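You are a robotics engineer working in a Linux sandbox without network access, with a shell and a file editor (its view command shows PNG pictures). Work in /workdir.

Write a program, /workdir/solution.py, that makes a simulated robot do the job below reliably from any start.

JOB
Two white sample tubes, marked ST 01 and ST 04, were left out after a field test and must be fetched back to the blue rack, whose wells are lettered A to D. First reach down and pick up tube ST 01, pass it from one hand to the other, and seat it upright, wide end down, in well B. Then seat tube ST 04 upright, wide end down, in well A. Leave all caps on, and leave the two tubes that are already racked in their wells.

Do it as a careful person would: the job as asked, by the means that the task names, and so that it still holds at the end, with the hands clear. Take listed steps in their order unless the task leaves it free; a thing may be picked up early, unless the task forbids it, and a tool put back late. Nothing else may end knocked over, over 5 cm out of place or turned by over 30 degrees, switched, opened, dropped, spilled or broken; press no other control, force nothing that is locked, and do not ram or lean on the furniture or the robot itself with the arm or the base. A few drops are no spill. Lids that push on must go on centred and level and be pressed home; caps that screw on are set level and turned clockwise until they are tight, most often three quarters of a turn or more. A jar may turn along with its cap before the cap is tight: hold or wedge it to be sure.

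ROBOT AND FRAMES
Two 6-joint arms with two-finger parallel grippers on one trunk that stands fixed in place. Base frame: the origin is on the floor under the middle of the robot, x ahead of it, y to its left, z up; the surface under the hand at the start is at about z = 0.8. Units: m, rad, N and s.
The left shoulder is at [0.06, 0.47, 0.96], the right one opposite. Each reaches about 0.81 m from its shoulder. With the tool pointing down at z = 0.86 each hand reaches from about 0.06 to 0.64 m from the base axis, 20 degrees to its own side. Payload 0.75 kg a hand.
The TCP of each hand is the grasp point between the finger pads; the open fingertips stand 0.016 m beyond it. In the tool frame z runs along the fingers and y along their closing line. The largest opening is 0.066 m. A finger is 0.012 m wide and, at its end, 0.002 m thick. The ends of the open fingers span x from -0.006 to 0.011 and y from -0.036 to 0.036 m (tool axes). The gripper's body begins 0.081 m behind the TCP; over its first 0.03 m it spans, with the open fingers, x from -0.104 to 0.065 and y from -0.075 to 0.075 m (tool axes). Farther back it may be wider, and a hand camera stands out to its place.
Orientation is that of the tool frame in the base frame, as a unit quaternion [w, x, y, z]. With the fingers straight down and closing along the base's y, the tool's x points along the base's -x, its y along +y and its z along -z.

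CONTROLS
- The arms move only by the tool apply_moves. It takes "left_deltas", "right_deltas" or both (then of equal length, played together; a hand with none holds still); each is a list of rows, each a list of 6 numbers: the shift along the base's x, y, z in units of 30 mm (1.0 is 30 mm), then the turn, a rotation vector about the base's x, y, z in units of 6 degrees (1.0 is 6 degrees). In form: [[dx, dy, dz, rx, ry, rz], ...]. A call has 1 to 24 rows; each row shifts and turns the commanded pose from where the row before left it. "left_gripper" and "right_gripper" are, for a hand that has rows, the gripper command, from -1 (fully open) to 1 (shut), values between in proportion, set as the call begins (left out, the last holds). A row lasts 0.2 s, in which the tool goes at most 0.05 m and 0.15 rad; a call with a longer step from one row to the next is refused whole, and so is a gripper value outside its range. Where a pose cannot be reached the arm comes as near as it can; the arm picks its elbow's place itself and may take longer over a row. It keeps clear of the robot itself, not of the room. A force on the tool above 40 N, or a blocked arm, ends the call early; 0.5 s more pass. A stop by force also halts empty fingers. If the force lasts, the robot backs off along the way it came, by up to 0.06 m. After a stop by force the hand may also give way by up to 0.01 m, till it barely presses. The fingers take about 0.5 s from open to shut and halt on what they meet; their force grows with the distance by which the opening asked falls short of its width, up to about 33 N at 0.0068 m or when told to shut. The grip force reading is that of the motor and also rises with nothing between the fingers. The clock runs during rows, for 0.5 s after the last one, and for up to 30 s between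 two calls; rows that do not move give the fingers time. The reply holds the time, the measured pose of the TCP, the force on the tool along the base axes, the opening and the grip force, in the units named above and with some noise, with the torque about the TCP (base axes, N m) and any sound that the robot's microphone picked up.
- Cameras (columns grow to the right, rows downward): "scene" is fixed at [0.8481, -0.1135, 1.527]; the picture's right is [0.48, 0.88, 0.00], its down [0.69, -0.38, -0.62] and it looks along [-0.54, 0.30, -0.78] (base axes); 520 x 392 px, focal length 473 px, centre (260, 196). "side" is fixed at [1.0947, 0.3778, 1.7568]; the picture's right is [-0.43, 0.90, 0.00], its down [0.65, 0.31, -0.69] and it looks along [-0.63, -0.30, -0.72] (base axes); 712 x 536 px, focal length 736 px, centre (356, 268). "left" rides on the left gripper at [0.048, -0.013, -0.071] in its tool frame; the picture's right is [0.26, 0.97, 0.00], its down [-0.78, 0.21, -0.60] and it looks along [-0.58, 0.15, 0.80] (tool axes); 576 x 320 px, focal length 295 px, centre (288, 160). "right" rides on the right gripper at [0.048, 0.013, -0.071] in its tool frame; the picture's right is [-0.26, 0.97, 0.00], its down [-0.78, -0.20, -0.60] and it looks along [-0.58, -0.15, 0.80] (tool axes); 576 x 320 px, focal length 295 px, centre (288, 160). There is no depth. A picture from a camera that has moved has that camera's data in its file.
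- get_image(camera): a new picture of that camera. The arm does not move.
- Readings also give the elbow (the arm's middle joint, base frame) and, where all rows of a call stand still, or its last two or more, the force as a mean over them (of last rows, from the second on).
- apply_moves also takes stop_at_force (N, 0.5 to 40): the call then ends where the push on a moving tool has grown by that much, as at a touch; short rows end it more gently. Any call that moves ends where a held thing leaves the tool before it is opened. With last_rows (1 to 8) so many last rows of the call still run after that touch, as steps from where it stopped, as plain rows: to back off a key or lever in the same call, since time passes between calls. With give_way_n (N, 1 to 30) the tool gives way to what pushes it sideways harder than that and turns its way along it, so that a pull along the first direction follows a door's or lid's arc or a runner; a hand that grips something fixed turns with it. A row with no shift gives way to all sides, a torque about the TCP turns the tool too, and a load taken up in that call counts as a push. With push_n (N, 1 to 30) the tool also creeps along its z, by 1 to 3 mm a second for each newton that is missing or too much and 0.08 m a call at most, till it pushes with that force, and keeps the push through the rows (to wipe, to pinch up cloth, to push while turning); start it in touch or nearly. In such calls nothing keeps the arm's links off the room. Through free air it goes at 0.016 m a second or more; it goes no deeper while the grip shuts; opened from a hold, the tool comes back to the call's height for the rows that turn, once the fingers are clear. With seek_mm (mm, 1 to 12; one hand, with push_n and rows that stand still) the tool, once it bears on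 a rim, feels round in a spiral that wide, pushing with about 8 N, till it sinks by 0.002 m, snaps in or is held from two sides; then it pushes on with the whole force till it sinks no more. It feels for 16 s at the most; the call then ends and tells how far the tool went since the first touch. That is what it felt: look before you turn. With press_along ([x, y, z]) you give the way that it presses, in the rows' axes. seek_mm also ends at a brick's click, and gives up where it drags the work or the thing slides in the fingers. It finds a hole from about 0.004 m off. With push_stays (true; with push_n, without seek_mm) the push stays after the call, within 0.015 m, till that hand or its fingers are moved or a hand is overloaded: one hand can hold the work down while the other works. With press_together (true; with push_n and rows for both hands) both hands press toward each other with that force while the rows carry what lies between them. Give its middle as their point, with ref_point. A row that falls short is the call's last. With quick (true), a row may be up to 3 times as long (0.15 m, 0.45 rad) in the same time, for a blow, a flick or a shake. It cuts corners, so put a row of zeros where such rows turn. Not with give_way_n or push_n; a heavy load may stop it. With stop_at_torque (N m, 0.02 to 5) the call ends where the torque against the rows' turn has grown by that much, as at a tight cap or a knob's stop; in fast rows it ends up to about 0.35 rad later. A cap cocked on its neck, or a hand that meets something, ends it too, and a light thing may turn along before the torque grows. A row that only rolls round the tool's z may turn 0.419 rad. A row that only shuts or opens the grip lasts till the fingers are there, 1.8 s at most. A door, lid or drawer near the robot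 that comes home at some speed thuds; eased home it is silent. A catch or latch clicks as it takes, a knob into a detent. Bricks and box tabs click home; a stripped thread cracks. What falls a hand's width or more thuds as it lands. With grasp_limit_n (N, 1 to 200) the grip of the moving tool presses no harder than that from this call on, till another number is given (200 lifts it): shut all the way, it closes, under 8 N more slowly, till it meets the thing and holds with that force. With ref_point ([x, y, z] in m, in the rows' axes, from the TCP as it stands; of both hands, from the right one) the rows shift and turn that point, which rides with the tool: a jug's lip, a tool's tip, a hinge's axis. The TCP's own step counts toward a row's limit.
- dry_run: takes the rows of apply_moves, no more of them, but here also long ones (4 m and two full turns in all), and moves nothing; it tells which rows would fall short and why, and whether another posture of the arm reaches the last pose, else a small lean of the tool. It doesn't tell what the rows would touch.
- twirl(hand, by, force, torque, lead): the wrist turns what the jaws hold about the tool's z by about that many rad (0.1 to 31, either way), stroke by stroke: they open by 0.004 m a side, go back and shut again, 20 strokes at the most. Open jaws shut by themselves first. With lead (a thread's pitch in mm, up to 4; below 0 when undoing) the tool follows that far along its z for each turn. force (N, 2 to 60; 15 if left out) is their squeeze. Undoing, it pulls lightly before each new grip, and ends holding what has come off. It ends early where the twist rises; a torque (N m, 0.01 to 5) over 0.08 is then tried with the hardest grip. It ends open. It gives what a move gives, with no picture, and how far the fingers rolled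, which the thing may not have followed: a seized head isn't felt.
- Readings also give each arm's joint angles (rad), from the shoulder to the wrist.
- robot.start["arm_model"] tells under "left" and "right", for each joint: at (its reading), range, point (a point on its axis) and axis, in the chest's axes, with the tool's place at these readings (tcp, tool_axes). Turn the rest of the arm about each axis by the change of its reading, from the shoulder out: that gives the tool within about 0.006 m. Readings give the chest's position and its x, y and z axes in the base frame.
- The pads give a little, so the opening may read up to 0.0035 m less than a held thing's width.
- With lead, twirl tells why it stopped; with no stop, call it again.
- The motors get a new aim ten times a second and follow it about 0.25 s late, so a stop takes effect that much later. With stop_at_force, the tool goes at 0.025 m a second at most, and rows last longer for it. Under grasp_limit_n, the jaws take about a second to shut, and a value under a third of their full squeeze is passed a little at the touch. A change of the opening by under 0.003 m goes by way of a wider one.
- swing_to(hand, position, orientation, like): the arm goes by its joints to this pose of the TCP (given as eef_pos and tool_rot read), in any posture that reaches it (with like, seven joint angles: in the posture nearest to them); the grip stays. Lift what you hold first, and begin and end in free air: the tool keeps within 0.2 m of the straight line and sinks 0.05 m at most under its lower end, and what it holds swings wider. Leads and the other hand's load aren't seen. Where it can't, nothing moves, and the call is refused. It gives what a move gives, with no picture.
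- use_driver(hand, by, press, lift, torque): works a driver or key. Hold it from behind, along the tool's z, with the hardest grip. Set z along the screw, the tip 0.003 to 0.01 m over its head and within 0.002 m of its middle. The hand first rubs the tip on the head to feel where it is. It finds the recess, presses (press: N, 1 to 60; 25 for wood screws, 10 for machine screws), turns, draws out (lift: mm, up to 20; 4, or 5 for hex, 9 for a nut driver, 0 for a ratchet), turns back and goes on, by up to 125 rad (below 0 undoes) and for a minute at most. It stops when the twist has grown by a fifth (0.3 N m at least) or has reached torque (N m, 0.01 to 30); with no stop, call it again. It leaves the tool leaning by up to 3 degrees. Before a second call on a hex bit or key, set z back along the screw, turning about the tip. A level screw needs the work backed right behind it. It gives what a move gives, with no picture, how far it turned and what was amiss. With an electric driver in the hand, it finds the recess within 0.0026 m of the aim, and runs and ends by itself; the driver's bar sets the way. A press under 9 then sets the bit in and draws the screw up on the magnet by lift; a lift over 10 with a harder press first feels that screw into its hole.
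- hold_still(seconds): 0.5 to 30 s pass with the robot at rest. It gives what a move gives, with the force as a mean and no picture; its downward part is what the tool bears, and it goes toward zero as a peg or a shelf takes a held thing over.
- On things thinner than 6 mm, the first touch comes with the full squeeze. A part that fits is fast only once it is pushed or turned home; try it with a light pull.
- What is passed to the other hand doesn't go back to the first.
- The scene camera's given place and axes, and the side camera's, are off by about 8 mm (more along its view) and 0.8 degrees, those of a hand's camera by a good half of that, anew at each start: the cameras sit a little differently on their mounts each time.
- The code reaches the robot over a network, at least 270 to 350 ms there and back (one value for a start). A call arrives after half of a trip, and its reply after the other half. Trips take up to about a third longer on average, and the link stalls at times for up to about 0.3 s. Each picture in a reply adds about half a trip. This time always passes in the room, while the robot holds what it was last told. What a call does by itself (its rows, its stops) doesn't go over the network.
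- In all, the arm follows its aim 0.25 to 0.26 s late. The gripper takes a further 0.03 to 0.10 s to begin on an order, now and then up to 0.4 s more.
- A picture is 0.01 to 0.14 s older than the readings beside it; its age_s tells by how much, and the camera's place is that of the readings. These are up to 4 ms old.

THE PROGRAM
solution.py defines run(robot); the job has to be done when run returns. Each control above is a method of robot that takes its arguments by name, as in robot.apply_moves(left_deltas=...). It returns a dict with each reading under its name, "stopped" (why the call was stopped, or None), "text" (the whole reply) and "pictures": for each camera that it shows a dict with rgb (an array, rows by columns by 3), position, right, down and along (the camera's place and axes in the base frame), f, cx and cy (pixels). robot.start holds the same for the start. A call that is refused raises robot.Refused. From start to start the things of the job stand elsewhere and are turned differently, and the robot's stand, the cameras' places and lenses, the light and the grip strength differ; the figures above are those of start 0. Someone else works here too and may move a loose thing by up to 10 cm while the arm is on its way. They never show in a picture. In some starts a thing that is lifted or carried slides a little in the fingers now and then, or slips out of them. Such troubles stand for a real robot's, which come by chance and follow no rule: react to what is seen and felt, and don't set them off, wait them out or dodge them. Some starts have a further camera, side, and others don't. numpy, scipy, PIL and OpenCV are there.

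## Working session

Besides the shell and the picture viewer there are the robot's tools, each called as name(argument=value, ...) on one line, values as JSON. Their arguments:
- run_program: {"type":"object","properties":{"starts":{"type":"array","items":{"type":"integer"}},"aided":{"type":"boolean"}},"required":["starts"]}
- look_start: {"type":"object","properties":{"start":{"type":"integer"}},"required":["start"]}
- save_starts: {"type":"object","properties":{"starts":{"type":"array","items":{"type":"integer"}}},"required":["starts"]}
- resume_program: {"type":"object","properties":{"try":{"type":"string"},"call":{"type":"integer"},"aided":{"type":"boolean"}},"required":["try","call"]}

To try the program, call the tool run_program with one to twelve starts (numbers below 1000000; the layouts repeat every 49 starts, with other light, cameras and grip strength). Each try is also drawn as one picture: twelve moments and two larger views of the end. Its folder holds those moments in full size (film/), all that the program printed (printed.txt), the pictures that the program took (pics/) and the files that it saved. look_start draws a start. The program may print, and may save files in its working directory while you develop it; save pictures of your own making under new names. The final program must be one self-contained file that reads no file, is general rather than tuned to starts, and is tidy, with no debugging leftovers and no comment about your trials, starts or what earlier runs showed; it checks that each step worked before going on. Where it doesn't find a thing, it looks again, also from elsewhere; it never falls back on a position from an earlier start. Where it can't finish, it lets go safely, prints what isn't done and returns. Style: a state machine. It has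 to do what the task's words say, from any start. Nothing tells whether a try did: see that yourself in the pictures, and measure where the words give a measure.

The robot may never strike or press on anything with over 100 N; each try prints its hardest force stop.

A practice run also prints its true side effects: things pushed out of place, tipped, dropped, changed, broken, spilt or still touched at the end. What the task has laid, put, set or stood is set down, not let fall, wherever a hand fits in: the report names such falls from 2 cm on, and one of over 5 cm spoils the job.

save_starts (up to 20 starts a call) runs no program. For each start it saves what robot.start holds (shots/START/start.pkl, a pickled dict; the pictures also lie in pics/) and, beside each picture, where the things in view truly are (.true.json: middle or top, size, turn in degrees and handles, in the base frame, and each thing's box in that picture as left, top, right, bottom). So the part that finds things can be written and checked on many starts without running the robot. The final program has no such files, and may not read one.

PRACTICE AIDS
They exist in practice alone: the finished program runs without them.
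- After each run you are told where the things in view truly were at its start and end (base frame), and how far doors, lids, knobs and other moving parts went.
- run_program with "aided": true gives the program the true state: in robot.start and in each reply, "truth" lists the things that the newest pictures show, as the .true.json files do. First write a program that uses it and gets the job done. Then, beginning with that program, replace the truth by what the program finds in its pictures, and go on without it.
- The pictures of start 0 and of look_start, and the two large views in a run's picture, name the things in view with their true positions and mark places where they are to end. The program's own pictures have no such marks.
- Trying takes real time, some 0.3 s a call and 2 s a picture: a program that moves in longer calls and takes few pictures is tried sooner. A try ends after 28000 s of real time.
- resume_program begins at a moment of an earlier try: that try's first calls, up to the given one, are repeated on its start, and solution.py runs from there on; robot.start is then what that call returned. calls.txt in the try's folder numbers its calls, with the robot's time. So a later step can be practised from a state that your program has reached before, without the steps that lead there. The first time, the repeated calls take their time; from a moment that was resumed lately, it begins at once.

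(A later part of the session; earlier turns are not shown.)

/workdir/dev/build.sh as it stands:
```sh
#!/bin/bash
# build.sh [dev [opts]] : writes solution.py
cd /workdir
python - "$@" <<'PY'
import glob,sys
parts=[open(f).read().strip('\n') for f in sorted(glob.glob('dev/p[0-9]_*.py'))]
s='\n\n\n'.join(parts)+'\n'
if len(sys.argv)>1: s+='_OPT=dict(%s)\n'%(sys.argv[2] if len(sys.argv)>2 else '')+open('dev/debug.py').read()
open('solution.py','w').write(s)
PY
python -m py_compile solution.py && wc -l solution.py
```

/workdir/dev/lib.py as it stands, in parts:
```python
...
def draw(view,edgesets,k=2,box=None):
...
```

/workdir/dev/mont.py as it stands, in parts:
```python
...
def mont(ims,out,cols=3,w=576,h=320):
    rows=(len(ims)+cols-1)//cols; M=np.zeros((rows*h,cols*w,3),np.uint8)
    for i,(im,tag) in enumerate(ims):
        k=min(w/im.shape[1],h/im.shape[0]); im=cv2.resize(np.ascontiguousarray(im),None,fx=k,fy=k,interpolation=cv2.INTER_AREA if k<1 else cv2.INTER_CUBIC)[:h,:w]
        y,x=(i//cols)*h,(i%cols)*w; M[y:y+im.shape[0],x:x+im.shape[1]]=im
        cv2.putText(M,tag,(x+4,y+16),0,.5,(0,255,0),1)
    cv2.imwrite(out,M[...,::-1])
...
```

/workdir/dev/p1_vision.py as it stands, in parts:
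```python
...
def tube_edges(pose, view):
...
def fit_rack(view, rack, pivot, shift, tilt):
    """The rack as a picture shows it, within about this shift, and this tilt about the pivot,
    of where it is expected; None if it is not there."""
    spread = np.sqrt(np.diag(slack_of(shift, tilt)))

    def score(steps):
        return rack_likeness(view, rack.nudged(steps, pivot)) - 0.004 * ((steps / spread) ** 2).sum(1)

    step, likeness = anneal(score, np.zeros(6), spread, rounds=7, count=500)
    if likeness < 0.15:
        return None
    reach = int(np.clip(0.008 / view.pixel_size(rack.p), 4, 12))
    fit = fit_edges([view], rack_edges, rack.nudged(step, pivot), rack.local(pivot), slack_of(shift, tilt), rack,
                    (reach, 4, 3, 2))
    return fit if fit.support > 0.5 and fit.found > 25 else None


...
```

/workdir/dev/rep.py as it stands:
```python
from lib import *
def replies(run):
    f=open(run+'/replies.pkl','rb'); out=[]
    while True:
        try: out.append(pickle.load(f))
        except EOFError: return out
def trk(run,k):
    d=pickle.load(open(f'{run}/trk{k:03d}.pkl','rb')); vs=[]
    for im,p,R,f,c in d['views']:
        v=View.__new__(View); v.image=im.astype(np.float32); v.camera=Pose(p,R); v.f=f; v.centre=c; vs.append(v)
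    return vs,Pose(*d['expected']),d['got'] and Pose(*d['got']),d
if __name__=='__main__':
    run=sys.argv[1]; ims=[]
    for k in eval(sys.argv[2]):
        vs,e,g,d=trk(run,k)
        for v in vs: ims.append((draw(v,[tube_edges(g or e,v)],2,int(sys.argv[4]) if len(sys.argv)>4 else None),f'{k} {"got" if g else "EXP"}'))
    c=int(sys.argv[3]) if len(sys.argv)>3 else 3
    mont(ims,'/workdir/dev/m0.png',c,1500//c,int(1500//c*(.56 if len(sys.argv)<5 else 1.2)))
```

```bash
cd /workdir; sed -i 's/return fit if fit.support > 0.5 and fit.found > 25 else None/return fit if fit.support > 0.55 and fit.found > 18 else None/' dev/p1_vision.py; dev/build.sh dev
```

```text
1711 solution.py
```

run_program(starts=[4,7,8,9,10,11,12,13,14,15], aided=true)

```text
start 4: the program ran to its end; ended at 297 s after 155 calls; force stops 0; side effects: none; picture: runs/009_start4/film.png
truly, at the start (base frame, m): sample tube middle [0.524, 0.271, 0.895], turned -168.0 degrees; rack well B top [0.534, -0.082, 0.808], turned -90.0 degrees; sample tube middle [0.292, 0.188, 0.895], turned 36.0 degrees; rack well A top [0.534, -0.016, 0.808], turned -90.0 degrees; tube cap middle [0.292, 0.188, 0.986], turned 36.0 degrees; tube cap middle [0.524, 0.271, 0.986], turned -168.0 degrees; tube cap middle [0.534, -0.148, 0.995], turned -80.0 degrees; tube cap middle [0.534, -0.214, 0.995], turned -105.0 degrees; sample tube middle [0.534, -0.148, 0.903], turned -80.0 degrees; crust crumb middle [0.519, 0.237, 0.804], turned -37.0 degrees; crust crumb middle [0.505, 0.209, 0.804], turned -71.0 degrees; crust crumb middle [0.554, 0.321, 0.804], turned 0.0 degrees; crust crumb middle [0.557, 0.365, 0.804], turned -38.0 degrees; blue tube rack middle [0.53, -0.115, 0.819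], turned -90.0 degrees; sample tube middle [0.534, -0.214, 0.903], turned -105.0 degrees; crust crumb middle [0.564, 0.212, 0.803], turned 82.0 degrees
truly, at the end (base frame, m): sample tube middle [0.535, -0.081, 0.903], turned 15.0 degrees; rack well B top [0.534, -0.082, 0.808], turned -90.0 degrees; sample tube middle [0.532, -0.018, 0.903], turned -112.0 degrees; rack well A top [0.534, -0.016, 0.808], turned -90.0 degrees; tube cap middle [0.534, -0.214, 0.995], turned -105.0 degrees; tube cap middle [0.534, -0.148, 0.995], turned -80.0 degrees; sample tube middle [0.534, -0.214, 0.903], turned -105.0 degrees; tube cap middle [0.535, -0.081, 0.995], turned 15.0 degrees; sample tube middle [0.534, -0.148, 0.903], turned -80.0 degrees; crust crumb middle [0.519, 0.237, 0.804], turned -37.0 degrees; crust crumb middle [0.505, 0.209, 0.804], turned -71.0 degrees; grey rock core middle [0.545, -0.551, 0.809], turned -90.0 degrees; crust crumb middle [0.584, 0.248, 0.804], turned 28.0 degrees; crust crumb middle [0.564, 0.212, 0.803], turned 82.0 degrees; crust crumb middle [0.555, 0.197, 0.803], turned 88.0 degrees; brown rock core middle [0.545, -0.591, 0.809], turned -90.0 degrees
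truly, parts that move: tester power switch turns from 0 (shut) to 18 (open) degrees: -0 at the start, -0 to -0 on the way, -0 at the end
Both tubes are seated in their wells.

start 7: the program ran to its end; ended at 275 s after 152 calls; force stops 0; side effects: none; picture: runs/009_start7/film.png
truly, at the start (base frame, m): sample tube middle [0.616, 0.197, 0.895], turned -58.0 degrees; rack well B top [0.534, -0.082, 0.808], turned -90.0 degrees; sample tube middle [0.449, 0.069, 0.895], turned 141.0 degrees; rack well A top [0.534, -0.016, 0.808], turned -90.0 degrees; tube cap middle [0.449, 0.069, 0.986], turned 141.0 degrees; tube cap middle [0.534, -0.148, 0.995], turned -80.0 degrees; tube cap middle [0.534, -0.214, 0.995], turned -105.0 degrees; sample tube middle [0.534, -0.148, 0.903], turned -80.0 degrees; sample tube middle [0.534, -0.214, 0.903], turned -105.0 degrees; blue tube rack middle [0.53, -0.115, 0.819], turned -90.0 degrees; tube cap middle [0.616, 0.197, 0.986], turned -58.0 degrees; crust crumb middle [0.505, 0.209, 0.804], turned -71.0 degrees; crust crumb middle [0.519, 0.237, 0.804], turned -37.0 degrees; crust crumb middle [0.614, 0.138, 0.803], turned -87.0 degrees; crust crumb middle [0.677, 0.041, 0.803], turned 41.0 degrees; crust crumb middle [0.564, 0.212, 0.803], turned 82.0 degrees
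truly, at the end (base frame, m): sample tube middle [0.534, -0.082, 0.903], turned 139.0 degrees; rack well B top [0.534, -0.082, 0.808], turned -90.0 degrees; sample tube middle [0.533, -0.016, 0.903], turned 134.0 degrees; rack well A top [0.534, -0.016, 0.808], turned -90.0 degrees; tube cap middle [0.534, -0.214, 0.995], turned -105.0 degrees; tube cap middle [0.534, -0.148, 0.995], turned -80.0 degrees; sample tube middle [0.534, -0.214, 0.903], turned -105.0 degrees; crust crumb middle [0.557, 0.365, 0.804], turned -38.0 degrees; tube cap middle [0.534, -0.082, 0.995], turned 139.0 degrees; crust crumb middle [0.554, 0.321, 0.804], turned 0.0 degrees; sample tube middle [0.534, -0.148, 0.903], turned -80.0 degrees; crust crumb middle [0.519, 0.237, 0.804], turned -37.0 degrees; crust crumb middle [0.505, 0.209, 0.804], turned -71.0 degrees; grey rock core middle [0.545, -0.551, 0.809], turned -90.0 degrees; crust crumb middle [0.584, 0.248, 0.804], turned 28.0 degrees; crust crumb middle [0.564, 0.212, 0.803], turned 82.0 degrees
Both tubes are seated in their wells.

start 8: the program ran to its end; ended at 275 s after 163 calls; force stops 0; side effects: none; picture: runs/009_start8/film.png
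truly, at the start (base frame, m): sample tube middle [0.635, 0.196, 0.895], turned -86.0 degrees; rack well B top [0.534, -0.082, 0.808], turned -90.0 degrees; sample tube middle [0.435, 0.148, 0.895], turned 39.0 degrees; rack well A top [0.534, -0.016, 0.808], turned -90.0 degrees; tube cap middle [0.435, 0.148, 0.986], turned 39.0 degrees; tube cap middle [0.534, -0.148, 0.995], turned -80.0 degrees; tube cap middle [0.534, -0.214, 0.995], turned -105.0 degrees; crust crumb middle [0.505, 0.209, 0.804], turned -71.0 degrees; tube cap middle [0.635, 0.196, 0.986], turned -86.0 degrees; crust crumb middle [0.519, 0.237, 0.804], turned -37.0 degrees; sample tube middle [0.534, -0.148, 0.903], turned -80.0 degrees; crust crumb middle [0.555, 0.197, 0.803], turned 88.0 degrees; crust crumb middle [0.554, 0.321, 0.804], turned 0.0 degrees; crust crumb middle [0.564, 0.212, 0.803], turned 82.0 degrees; sample tube middle [0.534, -0.214, 0.903], turned -105.0 degrees; crust crumb middle [0.557, 0.365, 0.804], turned -38.0 degrees
truly, at the end (base frame, m): sample tube middle [0.533, -0.083, 0.903], turned 102.0 degrees; rack well B top [0.534, -0.082, 0.808], turned -90.0 degrees; sample tube middle [0.533, -0.015, 0.903], turned 31.0 degrees; rack well A top [0.534, -0.016, 0.808], turned -90.0 degrees; tube cap middle [0.534, -0.214, 0.995], turned -105.0 degrees; tube cap middle [0.534, -0.148, 0.995], turned -80.0 degrees; sample tube middle [0.534, -0.214, 0.903], turned -105.0 degrees; crust crumb middle [0.557, 0.365, 0.804], turned -38.0 degrees; tube cap middle [0.533, -0.083, 0.995], turned 102.0 degrees; crust crumb middle [0.554, 0.321, 0.804], turned 0.0 degrees; crust crumb middle [0.519, 0.237, 0.804], turned -37.0 degrees; sample tube middle [0.534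, -0.148, 0.903], turned -80.0 degrees; crust crumb middle [0.505, 0.209, 0.804], turned -71.0 degrees; grey rock core middle [0.545, -0.551, 0.809], turned -90.0 degrees; crust crumb middle [0.584, 0.248, 0.804], turned 28.0 degrees; crust crumb middle [0.564, 0.212, 0.803], turned 82.0 degrees
Both tubes are seated in their wells.

start 9: the program ran to its end; ended at 270 s after 155 calls; force stops 0; side effects: none; picture: runs/009_start9/film.png
truly, at the start (base frame, m): sample tube middle [0.533, 0.168, 0.895], turned -137.0 degrees; rack well B top [0.534, -0.082, 0.808], turned -90.0 degrees; sample tube middle [0.397, 0.129, 0.895], turned 73.0 degrees; rack well A top [0.534, -0.016, 0.808], turned -90.0 degrees; tube cap middle [0.397, 0.129, 0.986], turned 73.0 degrees; tube cap middle [0.533, 0.168, 0.986], turned -137.0 degrees; tube cap middle [0.534, -0.148, 0.995], turned -80.0 degrees; tube cap middle [0.534, -0.214, 0.995], turned -105.0 degrees; sample tube middle [0.534, -0.148, 0.903], turned -80.0 degrees; crust crumb middle [0.505, 0.209, 0.804], turned -71.0 degrees; sample tube middle [0.534, -0.214, 0.903], turned -105.0 degrees; crust crumb middle [0.519, 0.237, 0.804], turned -37.0 degrees; blue tube rack middle [0.53, -0.115, 0.819], turned -90.0 degrees; crust crumb middle [0.555, 0.197, 0.803], turned 88.0 degrees; crust crumb middle [0.564, 0.212, 0.803], turned 82.0 degrees; crust crumb middle [0.554, 0.321, 0.804], turned 0.0 degrees
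truly, at the end (base frame, m): sample tube middle [0.534, -0.08, 0.903], turned 82.0 degrees; rack well B top [0.534, -0.081, 0.808], turned -90.0 degrees; sample tube middle [0.533, -0.015, 0.903], turned 70.0 degrees; rack well A top [0.533, -0.015, 0.808], turned -90.0 degrees; tube cap middle [0.534, -0.213, 0.995], turned -105.0 degrees; tube cap middle [0.534, -0.147, 0.995], turned -80.0 degrees; sample tube middle [0.534, -0.213, 0.903], turned -105.0 degrees; tube cap middle [0.534, -0.08, 0.995], turned 82.0 degrees; crust crumb middle [0.557, 0.365, 0.804], turned -38.0 degrees; crust crumb middle [0.554, 0.321, 0.804], turned 0.0 degrees; sample tube middle [0.534, -0.147, 0.903], turned -80.0 degrees; crust crumb middle [0.519, 0.237, 0.804], turned -37.0 degrees; crust crumb middle [0.505, 0.209, 0.804], turned -71.0 degrees; grey rock core middle [0.545, -0.551, 0.809], turned -90.0 degrees; brown rock core middle [0.545, -0.591, 0.809], turned -90.0 degrees; crust crumb middle [0.584, 0.248, 0.804], turned 28.0 degrees
truly, parts that move: tester power switch turns from 0 (shut) to 18 (open) degrees: -0 at the start, -0 to -0 on the way, -0 at the end
Both tubes are seated in their wells.

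start 10: the program ran to its end; ended at 362 s after 205 calls; force stops 0; side effects: none; picture: runs/009_start10/film.png
truly, at the start (base frame, m): sample tube middle [0.497, 0.234, 0.895], turned 90.0 degrees; rack well B top [0.534, -0.132, 0.808], turned -90.0 degrees; sample tube middle [0.339, 0.079, 0.895], turned -44.0 degrees; rack well A top [0.534, -0.066, 0.808], turned -90.0 degrees; tube cap middle [0.339, 0.079, 0.986], turned -44.0 degrees; tube cap middle [0.497, 0.234, 0.986], turned 90.0 degrees; tube cap middle [0.534, -0.198, 0.995], turned -80.0 degrees; crust crumb middle [0.505, 0.159, 0.804], turned -71.0 degrees; crust crumb middle [0.519, 0.187, 0.804], turned -37.0 degrees; tube cap middle [0.534, -0.264, 0.995], turned -105.0 degrees; sample tube middle [0.534, -0.198, 0.903], turned -80.0 degrees; crust crumb middle [0.554, 0.271, 0.804], turned 0.0 degrees; crust crumb middle [0.564, 0.162, 0.803], turned 82.0 degrees; blue tube rack middle [0.53, -0.165, 0.819], turned -90.0 degrees; crust crumb middle [0.557, 0.315, 0.804], turned -38.0 degrees; crust crumb middle [0.584, 0.198, 0.804], turned 28.0 degrees
truly, at the end (base frame, m): sample tube middle [0.535, -0.133, 0.903], turned -90.0 degrees; rack well B top [0.534, -0.134, 0.808], turned -90.0 degrees; sample tube middle [0.534, -0.066, 0.903], turned -37.0 degrees; rack well A top [0.534, -0.068, 0.808], turned -90.0 degrees; tube cap middle [0.534, -0.266, 0.995], turned -105.0 degrees; tube cap middle [0.534, -0.2, 0.995], turned -80.0 degrees; sample tube middle [0.534, -0.266, 0.903], turned -105.0 degrees; tube cap middle [0.535, -0.133, 0.995], turned -90.0 degrees; sample tube middle [0.534, -0.2, 0.903], turned -80.0 degrees; tube cap middle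 [0.534, -0.066, 0.995], turned -37.0 degrees; crust crumb middle [0.557, 0.315, 0.804], turned -38.0 degrees; crust crumb middle [0.554, 0.271, 0.804], turned 0.0 degrees; crust crumb middle [0.519, 0.187, 0.804], turned -37.0 degrees; blue tube rack middle [0.53, -0.167, 0.819], turned -90.0 degrees; grey rock core middle [0.545, -0.601, 0.809], turned -90.0 degrees; crust crumb middle [0.505, 0.159, 0.804], turned -71.0 degrees
truly, parts that move: tester power switch turns from 0 (shut) to 18 (open) degrees: -0 at the start, -0 to -0 on the way, -0 at the end
Could not lower the tube into its well: the tube has not gone into the well
Both tubes are seated in their wells.

start 11: the program ran to its end; ended at 207 s after 88 calls; force stops 0; side effects: none; picture: runs/009_start11/film.png
truly, at the start (base frame, m): sample tube middle [0.496, 0.265, 0.895], turned -71.0 degrees; rack well B top [0.534, -0.132, 0.808], turned -90.0 degrees; sample tube middle [0.29, 0.082, 0.895], turned -61.0 degrees; rack well A top [0.534, -0.066, 0.808], turned -90.0 degrees; tube cap middle [0.29, 0.082, 0.986], turned -61.0 degrees; tube cap middle [0.496, 0.265, 0.986], turned -71.0 degrees; tube cap middle [0.534, -0.198, 0.995], turned -80.0 degrees; tube cap middle [0.534, -0.264, 0.995], turned -105.0 degrees; sample tube middle [0.534, -0.198, 0.903], turned -80.0 degrees; crust crumb middle [0.505, 0.159, 0.804], turned -71.0 degrees; crust crumb middle [0.519, 0.187, 0.804], turned -37.0 degrees; sample tube middle [0.534, -0.264, 0.903], turned -105.0 degrees; blue tube rack middle [0.53, -0.165, 0.819], turned -90.0 degrees; crust crumb middle [0.555, 0.147, 0.803], turned 88.0 degrees; crust crumb middle [0.564, 0.162, 0.803], turned 82.0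 degrees; crust crumb middle [0.584, 0.198, 0.804], turned 28.0 degrees
truly, at the end (base frame, m): sample tube middle [0.496, 0.265, 0.895], turned -71.0 degrees; rack well B top [0.534, -0.132, 0.808], turned -90.0 degrees; sample tube middle [0.29, 0.082, 0.895], turned -61.0 degrees; rack well A top [0.534, -0.066, 0.808], turned -90.0 degrees; tube cap middle [0.496, 0.265, 0.986], turned -71.0 degrees; crust crumb middle [0.519, 0.187, 0.804], turned -37.0 degrees; crust crumb middle [0.505, 0.159, 0.804], turned -71.0 degrees; crust crumb middle [0.584, 0.198, 0.804], turned 28.0 degrees; crust crumb middle [0.564, 0.162, 0.803], turned 82.0 degrees; crust crumb middle [0.555, 0.147, 0.803], turned 88.0 degrees; pebble middle [0.671, 0.264, 0.803], turned -116.0 degrees; pebble middle [0.678, 0.272, 0.803], turned -115.0 degrees; crust crumb middle [0.676, 0.328, 0.805], turned -35.0 degrees; crust crumb middle [0.635, 0.109, 0.801], turned 26.0 degrees; crust crumb middle [0.614, 0.088, 0.803], turned -87.0 degrees; crust crumb middle [0.721, 0.265, 0.804], turned 71.0 degrees
Could not grasp the tube: the tube is not where it was
Could not reach for the tube: there is no way to the tube
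Could not reach for the tube: there is no way to the tube
Could not reach for the tube: there is no way to the tube
Could not reach for the tube: there is no way to the tube
Could not reach for the tube: there is no way to the tube
Could not reach for the tube: there is no way to the tube
Could not reach for the tube: there is no way to the tube
Could not grasp the tube: the tube is not where it was
Could not reach for the tube: there is no way to the tube
Could not reach for the tube: there is no way to the tube
Could not reach for the tube: there is no way to the tube
Could not reach for the tube: there is no way to the tube
Could not reach for the tube: there is no way to the tube
Not done: ST 01 has not been passed from hand to hand.
Not done: ST 01 is not seated in well B.
Not done: ST 04 is not seated in well A.

start 12: the program ran to its end; ended at 357 s after 188 calls; force stops 0; side effects: none; picture: runs/009_start12/film.png
truly, at the start (base frame, m): sample tube middle [0.641, 0.208, 0.895], turned 103.0 degrees; rack well B top [0.534, -0.082, 0.808], turned -90.0 degrees; sample tube middle [0.441, 0.118, 0.895], turned 2.0 degrees; rack well A top [0.534, -0.016, 0.808], turned -90.0 degrees; tube cap middle [0.534, -0.148, 0.995], turned -80.0 degrees; tube cap middle [0.534, -0.214, 0.995], turned -105.0 degrees; sample tube middle [0.534, -0.148, 0.903], turned -80.0 degrees; tube cap middle [0.441, 0.118, 0.986], turned 2.0 degrees; sample tube middle [0.534, -0.214, 0.903], turned -105.0 degrees; blue tube rack middle [0.53, -0.115, 0.819], turned -90.0 degrees; gravel stone middle [0.487, 0.776, 0.805], turned 44.0 degrees; pebble middle [0.496, 0.813, 0.804], turned -47.0 degrees; gravel stone middle [0.497, 0.789, 0.803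], turned -33.0 degrees; gravel stone middle [0.493, 0.839, 0.805], turned -20.0 degrees; gravel stone middle [0.486, 0.866, 0.804], turned 48.0 degrees; pebble middle [0.517, 0.793, 0.804], turned -64.0 degrees
truly, at the end (base frame, m): sample tube middle [0.535, -0.082, 0.903], turned -80.0 degrees; rack well B top [0.534, -0.082, 0.808], turned -90.0 degrees; sample tube middle [0.532, -0.016, 0.903], turned -28.0 degrees; rack well A top [0.534, -0.016, 0.808], turned -90.0 degrees; tube cap middle [0.534, -0.214, 0.995], turned -105.0 degrees; tube cap middle [0.534, -0.148, 0.995], turned -80.0 degrees; sample tube middle [0.534, -0.214, 0.903], turned -105.0 degrees; tube cap middle [0.535, -0.082, 0.995], turned -80.0 degrees; sample tube middle [0.534, -0.148, 0.903], turned -80.0 degrees; crust crumb middle [0.557, 0.365, 0.804], turned -38.0 degrees; crust crumb middle [0.554, 0.321, 0.804], turned 0.0 degrees; crust crumb middle [0.519, 0.237, 0.804], turned -37.0 degrees; grey rock core middle [0.545, -0.551, 0.809], turned -90.0 degrees; brown rock core middle [0.545, -0.591, 0.809], turned -90.0 degrees; crust crumb middle [0.566, 0.543, 0.804], turned -83.0 degrees; white core tray middle [0.545, -0.59, 0.806], turned -90.0 degrees
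truly, parts that move: tester power switch turns from 0 (shut) to 18 (open) degrees: -0 at the start, -0 to -0 on the way, -0 at the end
Could not reach for the tube: the tube is not where it was
Both tubes are seated in their wells.

start 13: the program ran to its end; ended at 301 s after 174 calls; force stops 0; side effects: none; picture: runs/009_start13/film.png
truly, at the start (base frame, m): sample tube middle [0.569, 0.131, 0.895], turned -21.0 degrees; rack well B top [0.534, -0.082, 0.808], turned -90.0 degrees; sample tube middle [0.351, 0.021, 0.895], turned 111.0 degrees; rack well A top [0.534, -0.016, 0.808], turned -90.0 degrees; tube cap middle [0.351, 0.021, 0.986], turned 111.0 degrees; tube cap middle [0.569, 0.131, 0.986], turned -21.0 degrees; crust crumb middle [0.505, 0.209, 0.804], turned -71.0 degrees; crust crumb middle [0.519, 0.237, 0.804], turned -37.0 degrees; tube cap middle [0.534, -0.148, 0.995], turned -80.0 degrees; crust crumb middle [0.564, 0.212, 0.803], turned 82.0 degrees; tube cap middle [0.534, -0.214, 0.995], turned -105.0 degrees; crust crumb middle [0.584, 0.248, 0.804], turned 28.0 degrees; crust crumb middle [0.554, 0.321, 0.804], turned 0.0 degrees; sample tube middle [0.534, -0.148, 0.903], turned -80.0 degrees; sample tube middle [0.534, -0.214, 0.903], turned -105.0 degrees; blue tube rack middle [0.53, -0.115, 0.819], turned -90.0 degrees
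truly, at the end (base frame, m): sample tube middle [0.534, -0.08, 0.903], turned -171.0 degrees; rack well B top [0.533, -0.082, 0.808], turned -90.0 degrees; sample tube middle [0.534, -0.017, 0.903], turned 127.0 degrees; rack well A top [0.533, -0.016, 0.808], turned -90.0 degrees; tube cap middle [0.534, -0.214, 0.995], turned -105.0 degrees; tube cap middle [0.533, -0.148, 0.995], turned -80.0 degrees; sample tube middle [0.534, -0.214, 0.903], turned -105.0 degrees; tube cap middle [0.534, -0.08, 0.995], turned -171.0 degrees; sample tube middle [0.533, -0.148, 0.903], turned -80.0 degrees; crust crumb middle [0.519, 0.237, 0.804], turned -37.0 degrees; crust crumb middle [0.505, 0.209, 0.804], turned -71.0 degrees; grey rock core middle [0.545, -0.551, 0.809], turned -90.0 degrees; crust crumb middle [0.584, 0.248, 0.804], turned 28.0 degrees; tube cap middle [0.534, -0.017, 0.995], turned 127.0 degrees; brown rock core middle [0.545, -0.591, 0.809], turned -90.0 degrees; white core tray middle [0.545, -0.59, 0.806], turned -90.0 degrees
truly, parts that move: tester power switch turns from 0 (shut) to 18 (open) degrees: -0 at the start, -0 to -0 on the way, -0 at the end
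Could not grasp the tube: the tube is not where it was
Both tubes are seated in their wells.

start 14: the program ran to its end; ended at 306 s after 167 calls; force stops 0; side effects: none; picture: runs/009_start14/film.png
truly, at the start (base frame, m): sample tube middle [0.61, 0.195, 0.895], turned -163.0 degrees; rack well B top [0.534, -0.082, 0.808], turned -90.0 degrees; sample tube middle [0.437, 0.048, 0.895], turned 19.0 degrees; rack well A top [0.534, -0.016, 0.808], turned -90.0 degrees; tube cap middle [0.437, 0.048, 0.986], turned 19.0 degrees; tube cap middle [0.534, -0.148, 0.995], turned -80.0 degrees; tube cap middle [0.534, -0.214, 0.995], turned -105.0 degrees; sample tube middle [0.534, -0.148, 0.903], turned -80.0 degrees; sample tube middle [0.534, -0.214, 0.903], turned -105.0 degrees; tube cap middle [0.61, 0.195, 0.986], turned -163.0 degrees; blue tube rack middle [0.53, -0.115, 0.819], turned -90.0 degrees; crust crumb middle [0.505, 0.209, 0.804], turned -71.0 degrees; crust crumb middle [0.519, 0.237, 0.804], turned -37.0 degrees; crust crumb middle [0.555, 0.197, 0.803], turned 88.0 degrees; crust crumb middle [0.564, 0.212, 0.803], turned 82.0 degrees; crust crumb middle [0.584, 0.248, 0.804], turned 28.0 degrees
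truly, at the end (base frame, m): sample tube middle [0.535, -0.082, 0.903], turned 24.0 degrees; rack well B top [0.534, -0.082, 0.808], turned -90.0 degrees; sample tube middle [0.534, -0.016, 0.903], turned 24.0 degrees; rack well A top [0.534, -0.016, 0.808], turned -90.0 degrees; tube cap middle [0.534, -0.214, 0.995], turned -105.0 degrees; tube cap middle [0.534, -0.148, 0.995], turned -80.0 degrees; sample tube middle [0.534, -0.214, 0.903], turned -105.0 degrees; tube cap middle [0.535, -0.082, 0.995], turned 24.0 degrees; sample tube middle [0.534, -0.148, 0.903], turned -80.0 degrees; crust crumb middle [0.519, 0.237, 0.804], turned -37.0 degrees; crust crumb middle [0.505, 0.209, 0.804], turned -71.0 degrees; grey rock core middle [0.545, -0.551, 0.809], turned -90.0 degrees; brown rock core middle [0.545, -0.591, 0.809], turned -90.0 degrees; crust crumb middle [0.584, 0.248, 0.804], turned 28.0 degrees; white core tray middle [0.545, -0.59, 0.806], turned -90.0 degrees; crust crumb middle [0.564, 0.212, 0.803], turned 82.0 degrees
truly, parts that move: tester power switch turns from 0 (shut) to 18 (open) degrees: -0 at the start, -0 to -0 on the way, -0 at the end
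Both tubes are seated in their wells.

start 15: the program ran to its end; ended at 275 s after 163 calls; force stops 0; side effects: none; picture: runs/009_start15/film.png
truly, at the start (base frame, m): sample tube middle [0.579, 0.117, 0.895], turned 127.0 degrees; rack well B top [0.534, -0.082, 0.808], turned -90.0 degrees; sample tube middle [0.308, 0.057, 0.895], turned 32.0 degrees; rack well A top [0.534, -0.016, 0.808], turned -90.0 degrees; tube cap middle [0.308, 0.057, 0.986], turned 32.0 degrees; tube cap middle [0.534, -0.148, 0.995], turned -80.0 degrees; tube cap middle [0.534, -0.214, 0.995], turned -105.0 degrees; sample tube middle [0.534, -0.148, 0.903], turned -80.0 degrees; sample tube middle [0.534, -0.214, 0.903], turned -105.0 degrees; tube cap middle [0.579, 0.117, 0.986], turned 127.0 degrees; blue tube rack middle [0.53, -0.115, 0.819], turned -90.0 degrees; crust crumb middle [0.505, 0.209, 0.804], turned -71.0 degrees; crust crumb middle [0.519, 0.237, 0.804], turned -37.0 degrees; crust crumb middle [0.555, 0.197, 0.803], turned 88.0 degrees; crust crumb middle [0.564, 0.212, 0.803], turned 82.0 degrees; crust crumb middle [0.554, 0.321, 0.804], turned 0.0 degrees
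truly, at the end (base frame, m): sample tube middle [0.535, -0.081, 0.903], turned -25.0 degrees; rack well B top [0.534, -0.082, 0.808], turned -90.0 degrees; sample tube middle [0.534, -0.016, 0.903], turned 44.0 degrees; rack well A top [0.534, -0.016, 0.808], turned -90.0 degrees; tube cap middle [0.534, -0.214, 0.995], turned -105.0 degrees; tube cap middle [0.534, -0.148, 0.995], turned -80.0 degrees; sample tube middle [0.534, -0.214, 0.903], turned -105.0 degrees; tube cap middle [0.535, -0.081, 0.995], turned -25.0 degrees; crust crumb middle [0.557, 0.365, 0.804], turned -38.0 degrees; crust crumb middle [0.554, 0.321, 0.804], turned 0.0 degrees; sample tube middle [0.534, -0.148, 0.903], turned -80.0 degrees; crust crumb middle [0.519, 0.237, 0.804], turned -37.0 degrees; crust crumb middle [0.505, 0.209, 0.804], turned -71.0 degrees; grey rock core middle [0.545, -0.551, 0.809], turned -90.0 degrees; crust crumb middle [0.594, 0.404, 0.803], turned -38.0 degrees; brown rock core middle [0.545, -0.591, 0.809], turned -90.0 degrees
Both tubes are seated in their wells.
```

```bash
cd /workdir; for s in 4 7 8 9 10 12 13 14 15; do echo "--- $s"; grep -E "SETBACK|STOP|SOUND|REFUSED|TEXT|slide [0-9]+ (None|-?0\.0(0[3-9]|[1-9]))" runs/009_start$s/log.txt | cut -c1-170; grep -E "truth new" runs/009_start$s/log.txt | grep -E "0\.895" | sed -n 2,5p | cut -c1-150; grep -A4 "== ALIGN" runs/009_start$s/log.txt | grep -E "track|tie (left|right)" | cut -c1-120; done; echo; sed -n 10,50p runs/009_start11/log.txt | cut -c1-170
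```

```text
--- 4
 162.8 #88 TEXT right hand out of reach, approached as far as the arm can: row 1 (row 1: the arm can't take that pose from this posture; short by 0.0 m and 0.07 rad)
 120.2 #59   tie left (59, 89, [11.8, 10.0, -11.8])
 120.2 #60   track 21 ('like 0.48 41/50', [-4.6, 3.1, -9.5], [2.6, -1.9, -0.1])
 236.0 #119   tie right (59, 74, [-7.8, -20.9, -7.0])
 236.0 #120   track 34 ('like 0.47 43/52', [-3.4, 3.2, -3.7], [0.3, -2.0, -0.1])
--- 7
  55.4 #32   slide 12 -0.013999999999999957
 249.7 #139 TEXT left hand out of reach, approached as far as the arm can: row 1 (row 1: the arm can't take that pose from this posture; short by 0.0 m and 0.052 rad)
 108.1 #55   tie left (63, 75, [17.7, 19.9, -12.2])
 108.1 #56   track 17 ('like 0.43 43/46', [-12.4, 0.0, 14.5], [-0.1, -1.1, 0.0])
 207.8 #113   tie right (77, 91, [0.6, -1.1, 1.8])
 207.8 #114   track 31 ('like 0.58 43/53', [8.2, -1.6, 2.1], [-1.6, 0.7, -0.0])
--- 8
 103.5 #54   tie left None
 216.1 #126   tie right (53, 74, [0.1, 18.5, -4.3])
 216.1 #127   track 33 ('like 0.71 43/58', [4.7, -0.2, 1.5], [1.7, -0.0, -0.0])
--- 9
  60.5 #32   slide 14 0.032000000000000084
 105.8 #53   tie left (39, 45, [-8.0, 0.4, 6.6])
 105.8 #54   track 19 ('like 0.44 28/44', [11.5, -7.7, 10.3], [-1.0, 0.4, 0.0])
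 201.9 #112   tie right (57, 73, [2.0, 6.2, 10.0])
 201.9 #113   track 33 ('like 0.60 46/52', [-0.8, -2.9, 1.8], [-0.4, -0.2, 0.0])
--- 10
 152.8 #85 !! SETBACK the tube has not gone into the well
 101.6 #52   tie left (61, 87, [-11.9, 5.1, -3.2])
 101.6 #53   track 19 ('like 0.49 39/43', [-15.8, 8.2, 22.5], [-6.9, 3.2, -0.4])
 177.4 #94   tie left (57, 88, [-4.6, 0.0, 1.3])
 177.4 #95   track 24 ('like 0.42 37/45', [-0.3, -2.2, -0.1], [-3.5, 1.6, -0.1])
 297.3 #164   tie right (40, 48, [10.2, 11.5, 20.7])
 297.3 #165   track 38 ('like 0.60 44/52', [2.2, 1.9, 5.0], [0.9, 0.3, -0.0])
--- 12
 216.9 #112 !! SETBACK the tube is not where it was
 263.7 #134 REFUSED swing_to it found no way there; nothing moved [32.9, 19.9, 0.0, 83.8, 15.8, 19.5, -19.9]
 337.9 #178 TEXT left hand out of reach, approached as far as the arm can: row 1 (row 1: the arm can't take that pose from this posture; short by 0.0 m and 0.052 rad)
 148.3 #70   tie left None
 280.0 #139   tie right (49, 62, [4.4, 4.2, -4.3])
 280.0 #140   track 42 ('like 0.52 51/62', [16.1, -7.6, -12.5], [-0.1, -4.6, -0.2])
--- 13
  50.7 #31 !! SETBACK the tube is not where it was
 119.3 #65   tie left (47, 56, [-1.9, -8.5, 22.8])
 119.3 #66   track 19 ('like 0.39 42/46', [-15.4, 0.3, -8.0], [3.6, -3.7, -0.3])
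 241.1 #137   tie right (58, 74, [5.5, -58.0, -4.8])
 241.1 #138   track 33 ('like 0.62 45/52', [6.8, 2.1, -0.4], [0.5, -1.9, -0.1])
--- 14
 148.5 #71   tie left (62, 77, [-3.8, -4.7, 3.3])
 148.5 #72   track 31 ('like 0.65 42/51', [-14.6, 36.1, 19.3], [-1.6, -0.0, -0.0])
 241.3 #126   tie right (58, 81, [-14.6, 3.9, 15.7])
 241.3 #127   track 44 ('like 0.74 49/58', [2.5, 0.7, 2.0], [0.6, -0.5, -0.0])
--- 15
  42.6 #24 REFUSED swing_to it found no way there; nothing moved [28.5, 21.5, 0.0, 84.8, 59.1, 32.2, -73.2]
 255.4 #152 TEXT left hand out of reach, approached as far as the arm can: row 1 (row 1: the arm can't take that pose from this posture; short by 0.0 m and 0.07 rad)
  95.9 #51   tie left (52, 70, [-3.6, 8.9, -14.8])
  95.9 #52   track 16 ('like 0.56 50/60', [11.8, -1.2, 22.5], [-2.1, 0.9, -0.0])
 193.7 #111   tie right (67, 86, [-5.3, 23.1, -2.0])
 193.7 #112   track 30 ('like 0.59 42/54', [-3.8, -3.3, 2.6], [3.0, -2.5, -0.2])

   0.0 #2   track 3 ('like 0.91 28/30', [1.8, -0.3, 0.2], [-0.1, -0.2, -0.0])
   0.0 #2   label [0.5  0.27 0.8 ] (None, 0)
   0.0 #2   track 4 ('like 0.85 32/34', [0.5, 0.3, 2.0], [0.3, 0.0, -0.0])
   0.0 #2   label [0.3  0.08 0.8 ] (None, 0)
   0.0 #2 == IDENTIFY None None
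   0.0 #3   track 5 ('like 0.94 34/34', [-3.8, -11.7, 2.5], [-0.6, 0.2, -0.0])
   0.0 #3   label [0.5  0.25 0.8 ] ('ST 01', np.float64(1.0))
   0.0 #3 == CHOOSE None None
   0.0 #3   route right 2 cpu 0.0 q [14.9, -27.5, 108.1, 0.1, 69.4, -0.1] p [ 0.36 -0.39  1.13]
  13.5 #6   arrived right miss [0.9, -1.6, -0.6] dq [-0.4, -0.3, 0.5, 0.1, -0.6, -0.1]
  13.5 #6 == REACH left ST 01
  13.5 #6   route left 2 cpu 0.0 q [23.6, 14.6, 71.9, 2.7, 90.0, -7.8] p [0.465 0.283 1.055]
  16.5 #8   arrived left miss [4.3, -0.4, 3.4] dq [-0.3, 0.2, -0.8, 0.4, -0.2, -0.3]
  16.5 #9   track 6 ('like 0.97 32/34', [-0.0, 0.4, -1.2], [-0.3, 0.0, -0.0])
  16.5 #9   track 7 ('like 0.94 32/34', [-1.0, -0.8, -1.4], [-0.0, -0.1, -0.0])
  16.5 #10   track 8 ('like 0.89 28/34', [-4.7, -4.4, 1.2], [-0.5, 0.2, -0.0])
  16.5 #10   error left [5.8, 3.9, -0.9] [0.1, 0.5, -0.0]
  16.5 #10   route left 4 cpu 0.4 q [26.2, 3.6, 147.0, 1.9, -32.1, -1.1] p [0.422 0.296 0.899]
  27.2 #14   arrived left miss [-0.6, -0.2, -2.6] dq [0.3, 0.5, 0.2, 0.7, -0.8, -0.5]
  27.2 #14 == GRASP left ST 01
  27.2 #15   track 9 ('like 0.80 23/27', [-0.7, 0.7, 4.3], [-3.0, -0.3, -0.1])
  27.2 #15   error left [4.1, 4.1, 1.4] [0.8, 3.1, -1.3]
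  31.8 #17   glided left True lead [0.2, 0.0, -0.5, 0.2, -0.7, -0.2] miss [0.8, 0.2, 1.6] [-0.1, -0.3, -0.1]
  31.8 #18   track 10 ('like 0.44 15/16', [-0.4, 1.0, 2.1], [1.6, -0.8, -0.0])
  31.8 #18   error left [5.1, 2.8, -1.4] [0.8, 1.3, -1.4]
  34.9 #19   glided left True lead [-0.1, -0.1, -0.6, -0.0, -0.0, 0.0] miss [1.0, 0.7, 0.3] [0.1, 0.4, 0.2]
  34.9 #20   track 11 None
  34.9 #20 !! SETBACK the tube is not where it was
  34.9 #20 == RECOVER left ST 01
  37.2 #21   route left None cpu 1.2 q [14.9, -27.5, 108.1, 0.1, 69.4, -0.1] p [0.36 0.39 1.13]
  37.2 #21   route left None cpu 1.0 q [-8.0, -29.7, 99.7, 11.4, 82.2, -21.8] p [0.34 0.47 1.18]
  40.8 #22 == SURVEY left ST 01
  40.8 #24   tie None (56, 69, [-0.0, 0.7, -0.1])
  40.8 #24   tie None (108, 118, [-0.4, 0.8, 0.1])
  40.8 #24   stock True [ 0.541 -0.164  0.8  ] [('ST 01', [0.5, 0.268, 0.8], [0.0, 0.0, 1.0]), ('ST 04', [0.295, 0.083, 0.8], [0.0, 0.0, 1.0])] [([0.496, 0.265, 0.895], 0
  40.8 #24 == IDENTIFY left ST 01
  40.8 #24 == CHOOSE left ST 01
  40.8 #24 == REACH left ST 01
  40.8 #24   route left None cpu 1.1 q [21.5, -0.6, 96.0, 7.2, 67.9, 1.9] p [0.436 0.297 1.042]
  40.8 #24   route left None cpu 0.8 q [23.5, 11.9, 80.7, -0.2, 85.9, -20.1] p [0.451 0.301 1.028]
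  40.8 #24   route left None cpu 0.5 q [23.9, 17.7, 69.0, 1.4, 102.2, 21.1] p [0.439 0.297 1.048]
```

```bash
cd /workdir; grep -B6 -A3 "SETBACK" runs/009_start13/log.txt | cut -c1-170;  grep -B6 -A3 "SETBACK" runs/009_start12/log.txt | cut -c1-170; grep -B32 "SETBACK" runs/009_start10/log.txt | cut -c1-170
```

```text
  43.9 #26   grip left h 104.2 off [4.2, -0.2] pitch 21.6 roll 0.4 0.0145
  43.9 #26 == REACH right ST 01
  43.9 #26   route right 2 cpu 0.0 q [37.7, 21.6, 93.8, -65.6, -36.4, 56.6] p [ 0.471 -0.016  1.063]
  50.7 #30   arrived right miss [-0.9, 3.4, 5.0] dq [0.1, 0.2, -0.7, -0.1, -0.8, -0.0]
  50.7 #30 == GRASP right ST 01
  50.7 #31   track 13 None
  50.7 #31 !! SETBACK the tube is not where it was
  50.7 #31 == RECOVER right ST 01
  54.0 #32   glided left True lead [-0.1, -3.0, -1.0, 0.4, 0.3, 0.2] miss [0.2, 0.4, 3.9] [0.1, -0.6, 0.0]
  55.4 #33   route right 2 cpu 0.0 q [14.9, -27.5, 108.1, 0.1, 69.4, -0.1] p [ 0.36 -0.39  1.13]
 212.2 #109 == REACH left ST 04
 212.2 #109   route left 2 cpu 0.0 q [32.2, 26.7, 55.4, 6.7, 105.7, -4.9] p [0.436 0.207 1.046]
 216.9 #110   arrived left miss [0.6, -2.0, 3.3] dq [0.1, -0.0, -0.6, -0.0, 0.1, 0.3]
 216.9 #111   track 32 ('like 0.94 31/34', [-0.9, -0.9, 0.1], [-0.4, -0.1, -0.0])
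 216.9 #111   track 33 ('like 0.90 31/34', [0.9, 0.0, 0.8], [0.2, 0.3, 0.0])
 216.9 #112   track 34 None
 216.9 #112 !! SETBACK the tube is not where it was
 216.9 #112 == RECOVER left ST 04
 220.9 #113   route left 2 cpu 0.0 q [14.9, -27.5, 108.1, 0.1, 69.4, -0.1] p [0.36 0.39 1.13]
 224.3 #114   arrived left miss [1.1, 0.6, -0.8] dq [-0.1, -0.3, 0.6, -0.1, -0.9, 0.0]
 101.6 #53   measure foot [-3.6, 18.8, 93.3] c [-13.2, 24.7, 92.6] tilt [-5.8, 3.5] TRUE c [-13.0, 25.0, 91.0] tilt 7 ft [0.897, 1.092]
 101.6 #53   error right [-2.3, 6.6, 11.8] [0.2, -3.3, -0.2]
 106.2 #54   glided right True lead [-0.1, -2.8, 0.1, -0.6, -0.3, 0.3] miss [1.2, -2.2, 0.6] [0.1, 0.3, 0.1]
 106.2 #55   tie left (49, 72, [-0.5, 0.2, -0.1])
 106.2 #56   truth new [([0.533, -0.129, 0.952], 1)]
 106.2 #56   tie None (58, 64, [-0.3, 0.5, -1.0])
 106.2 #56   track 20 ('like 0.47 38/45', [0.5, 0.3, -2.4], [0.7, -0.2, -0.0])
 106.2 #56   measure foot [-1.5, 2.7, 49.0] c [-0.7, 2.5, 49.0] tilt [0.5, -0.1] TRUE c [-1.0, 3.0, 49.0] tilt 1 ft [0.857, 1.047]
 106.2 #56   error right [-0.2, 6.0, 9.9] [0.3, -2.5, -0.3]
 112.9 #59   glided right True lead [0.1, -3.1, 0.2, -0.4, 0.3, -0.3] miss [-0.3, 0.1, 1.3] [0.0, 0.1, -0.1]
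 112.9 #60   tie left (42, 69, [-0.6, 0.2, 1.0])
 112.9 #61   truth new [([0.534, -0.131, 0.939], 1)]
 112.9 #61   tie None (58, 64, [-0.3, 0.6, -1.0])
 112.9 #61   track 21 ('like 0.47 32/38', [0.5, -0.5, 0.9], [1.1, -1.7, -0.0])
 112.9 #61   measure foot [-1.2, 3.1, 36.7] c [0.4, 0.3, 36.6] tilt [1.0, -1.7] TRUE c [0.0, 1.0, 36.0] tilt 1 ft [0.843, 1.034]
 112.9 #61   error right [0.9, 4.6, 10.7] [-0.3, -1.0, 0.9]
 119.4 #64   glided right True lead [0.1, -2.8, -0.1, -0.8, -0.3, 0.3] miss [0.0, 0.6, 1.0] [0.0, 0.1, 0.4]
 119.4 #65   tie left (45, 69, [0.2, -0.6, -1.4])
 119.4 #66   tie None (58, 63, [-0.3, 0.6, -1.2])
 119.4 #66   track 22 ('like 0.45 30/38', [0.1, 0.5, 0.8], [-0.2, 0.2, -0.0])
 119.4 #66   measure foot [0.9, -0.6, 36.8] c [0.4, -0.2, 36.7] tilt [-0.3, 0.3] TRUE c [1.0, 0.0, 36.0] tilt 3 ft [0.842, 1.035]
 119.4 #66   error right [0.8, 5.6, 11.3] [-0.2, -1.2, 0.7]
 119.4 #66 == LOWER right ST 01
 126.0 #69   glided right True lead [0.1, -2.7, 0.1, -0.2, 0.1, 0.2] miss [-0.2, 0.4, -0.2] [-0.0, 0.0, -0.4]
 138.1 #76   glided right False lead [-0.3, 1.0, 0.8, 1.9, -0.2, -0.3] miss [0.5, -0.2, -4.4] [-0.8, 0.5, -0.7]
 152.8 #83   glided right False lead [-0.4, 1.7, 0.7, 2.2, 0.1, -0.5] miss [0.3, 1.3, -10.3] [-1.1, 0.5, -0.4]
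 152.8 #84   tie left (42, 66, [1.4, -0.6, -0.5])
 152.8 #85   truth new [([0.534, -0.132, 0.932], 3)]
 152.8 #85   tie None (53, 62, [0.4, 0.3, -1.4])
 152.8 #85   track 23 ('like 0.47 33/36', [-1.5, 0.2, -0.0], [-0.5, 0.6, 0.0])
 152.8 #85   measure foot [0.6, 0.6, 30.3] c [-1.0, -0.3, 30.3] tilt [-0.9, -0.5] TRUE c [-1.0, 0.0, 29.0] tilt 3 ft [0.836, 1.029]
 152.8 #85   error right [-1.2, 5.8, 11.5] [-0.0, -1.8, 0.3]
 152.8 #85 !! SETBACK the tube has not gone into the well
```

```bash
cd /workdir/dev; cat > t2.py <<'E'
from rep import *
ims=[]
for run,k in eval(sys.argv[1]):
    vs,e,g,d=trk('/workdir/runs/'+run,k)
    for v in vs: ims.append((draw(v,[tube_edges(g or e,v)],2),f'{run} {k} {"got" if g else "EXP"}'))
c=int(sys.argv[2]) if len(sys.argv)>2 else 2
mont(ims,'/workdir/dev/m0.png',c,1500//c,int(1500//c*.56))
E
K13=$(grep -B1 SETBACK ../runs/009_start13/log.txt | grep -o "track [0-9]*" | cut -d' ' -f2); K12=$(grep -B1 SETBACK ../runs/009_start12/log.txt | grep -o "track [0-9]*" | cut -d' ' -f2); python t2.py "[('009_start11',11),('009_start13',$K13),('009_start12',$K12),('009_start7',11),('009_start7',12),('009_start9',14)]"
```

```text
(no output)
```

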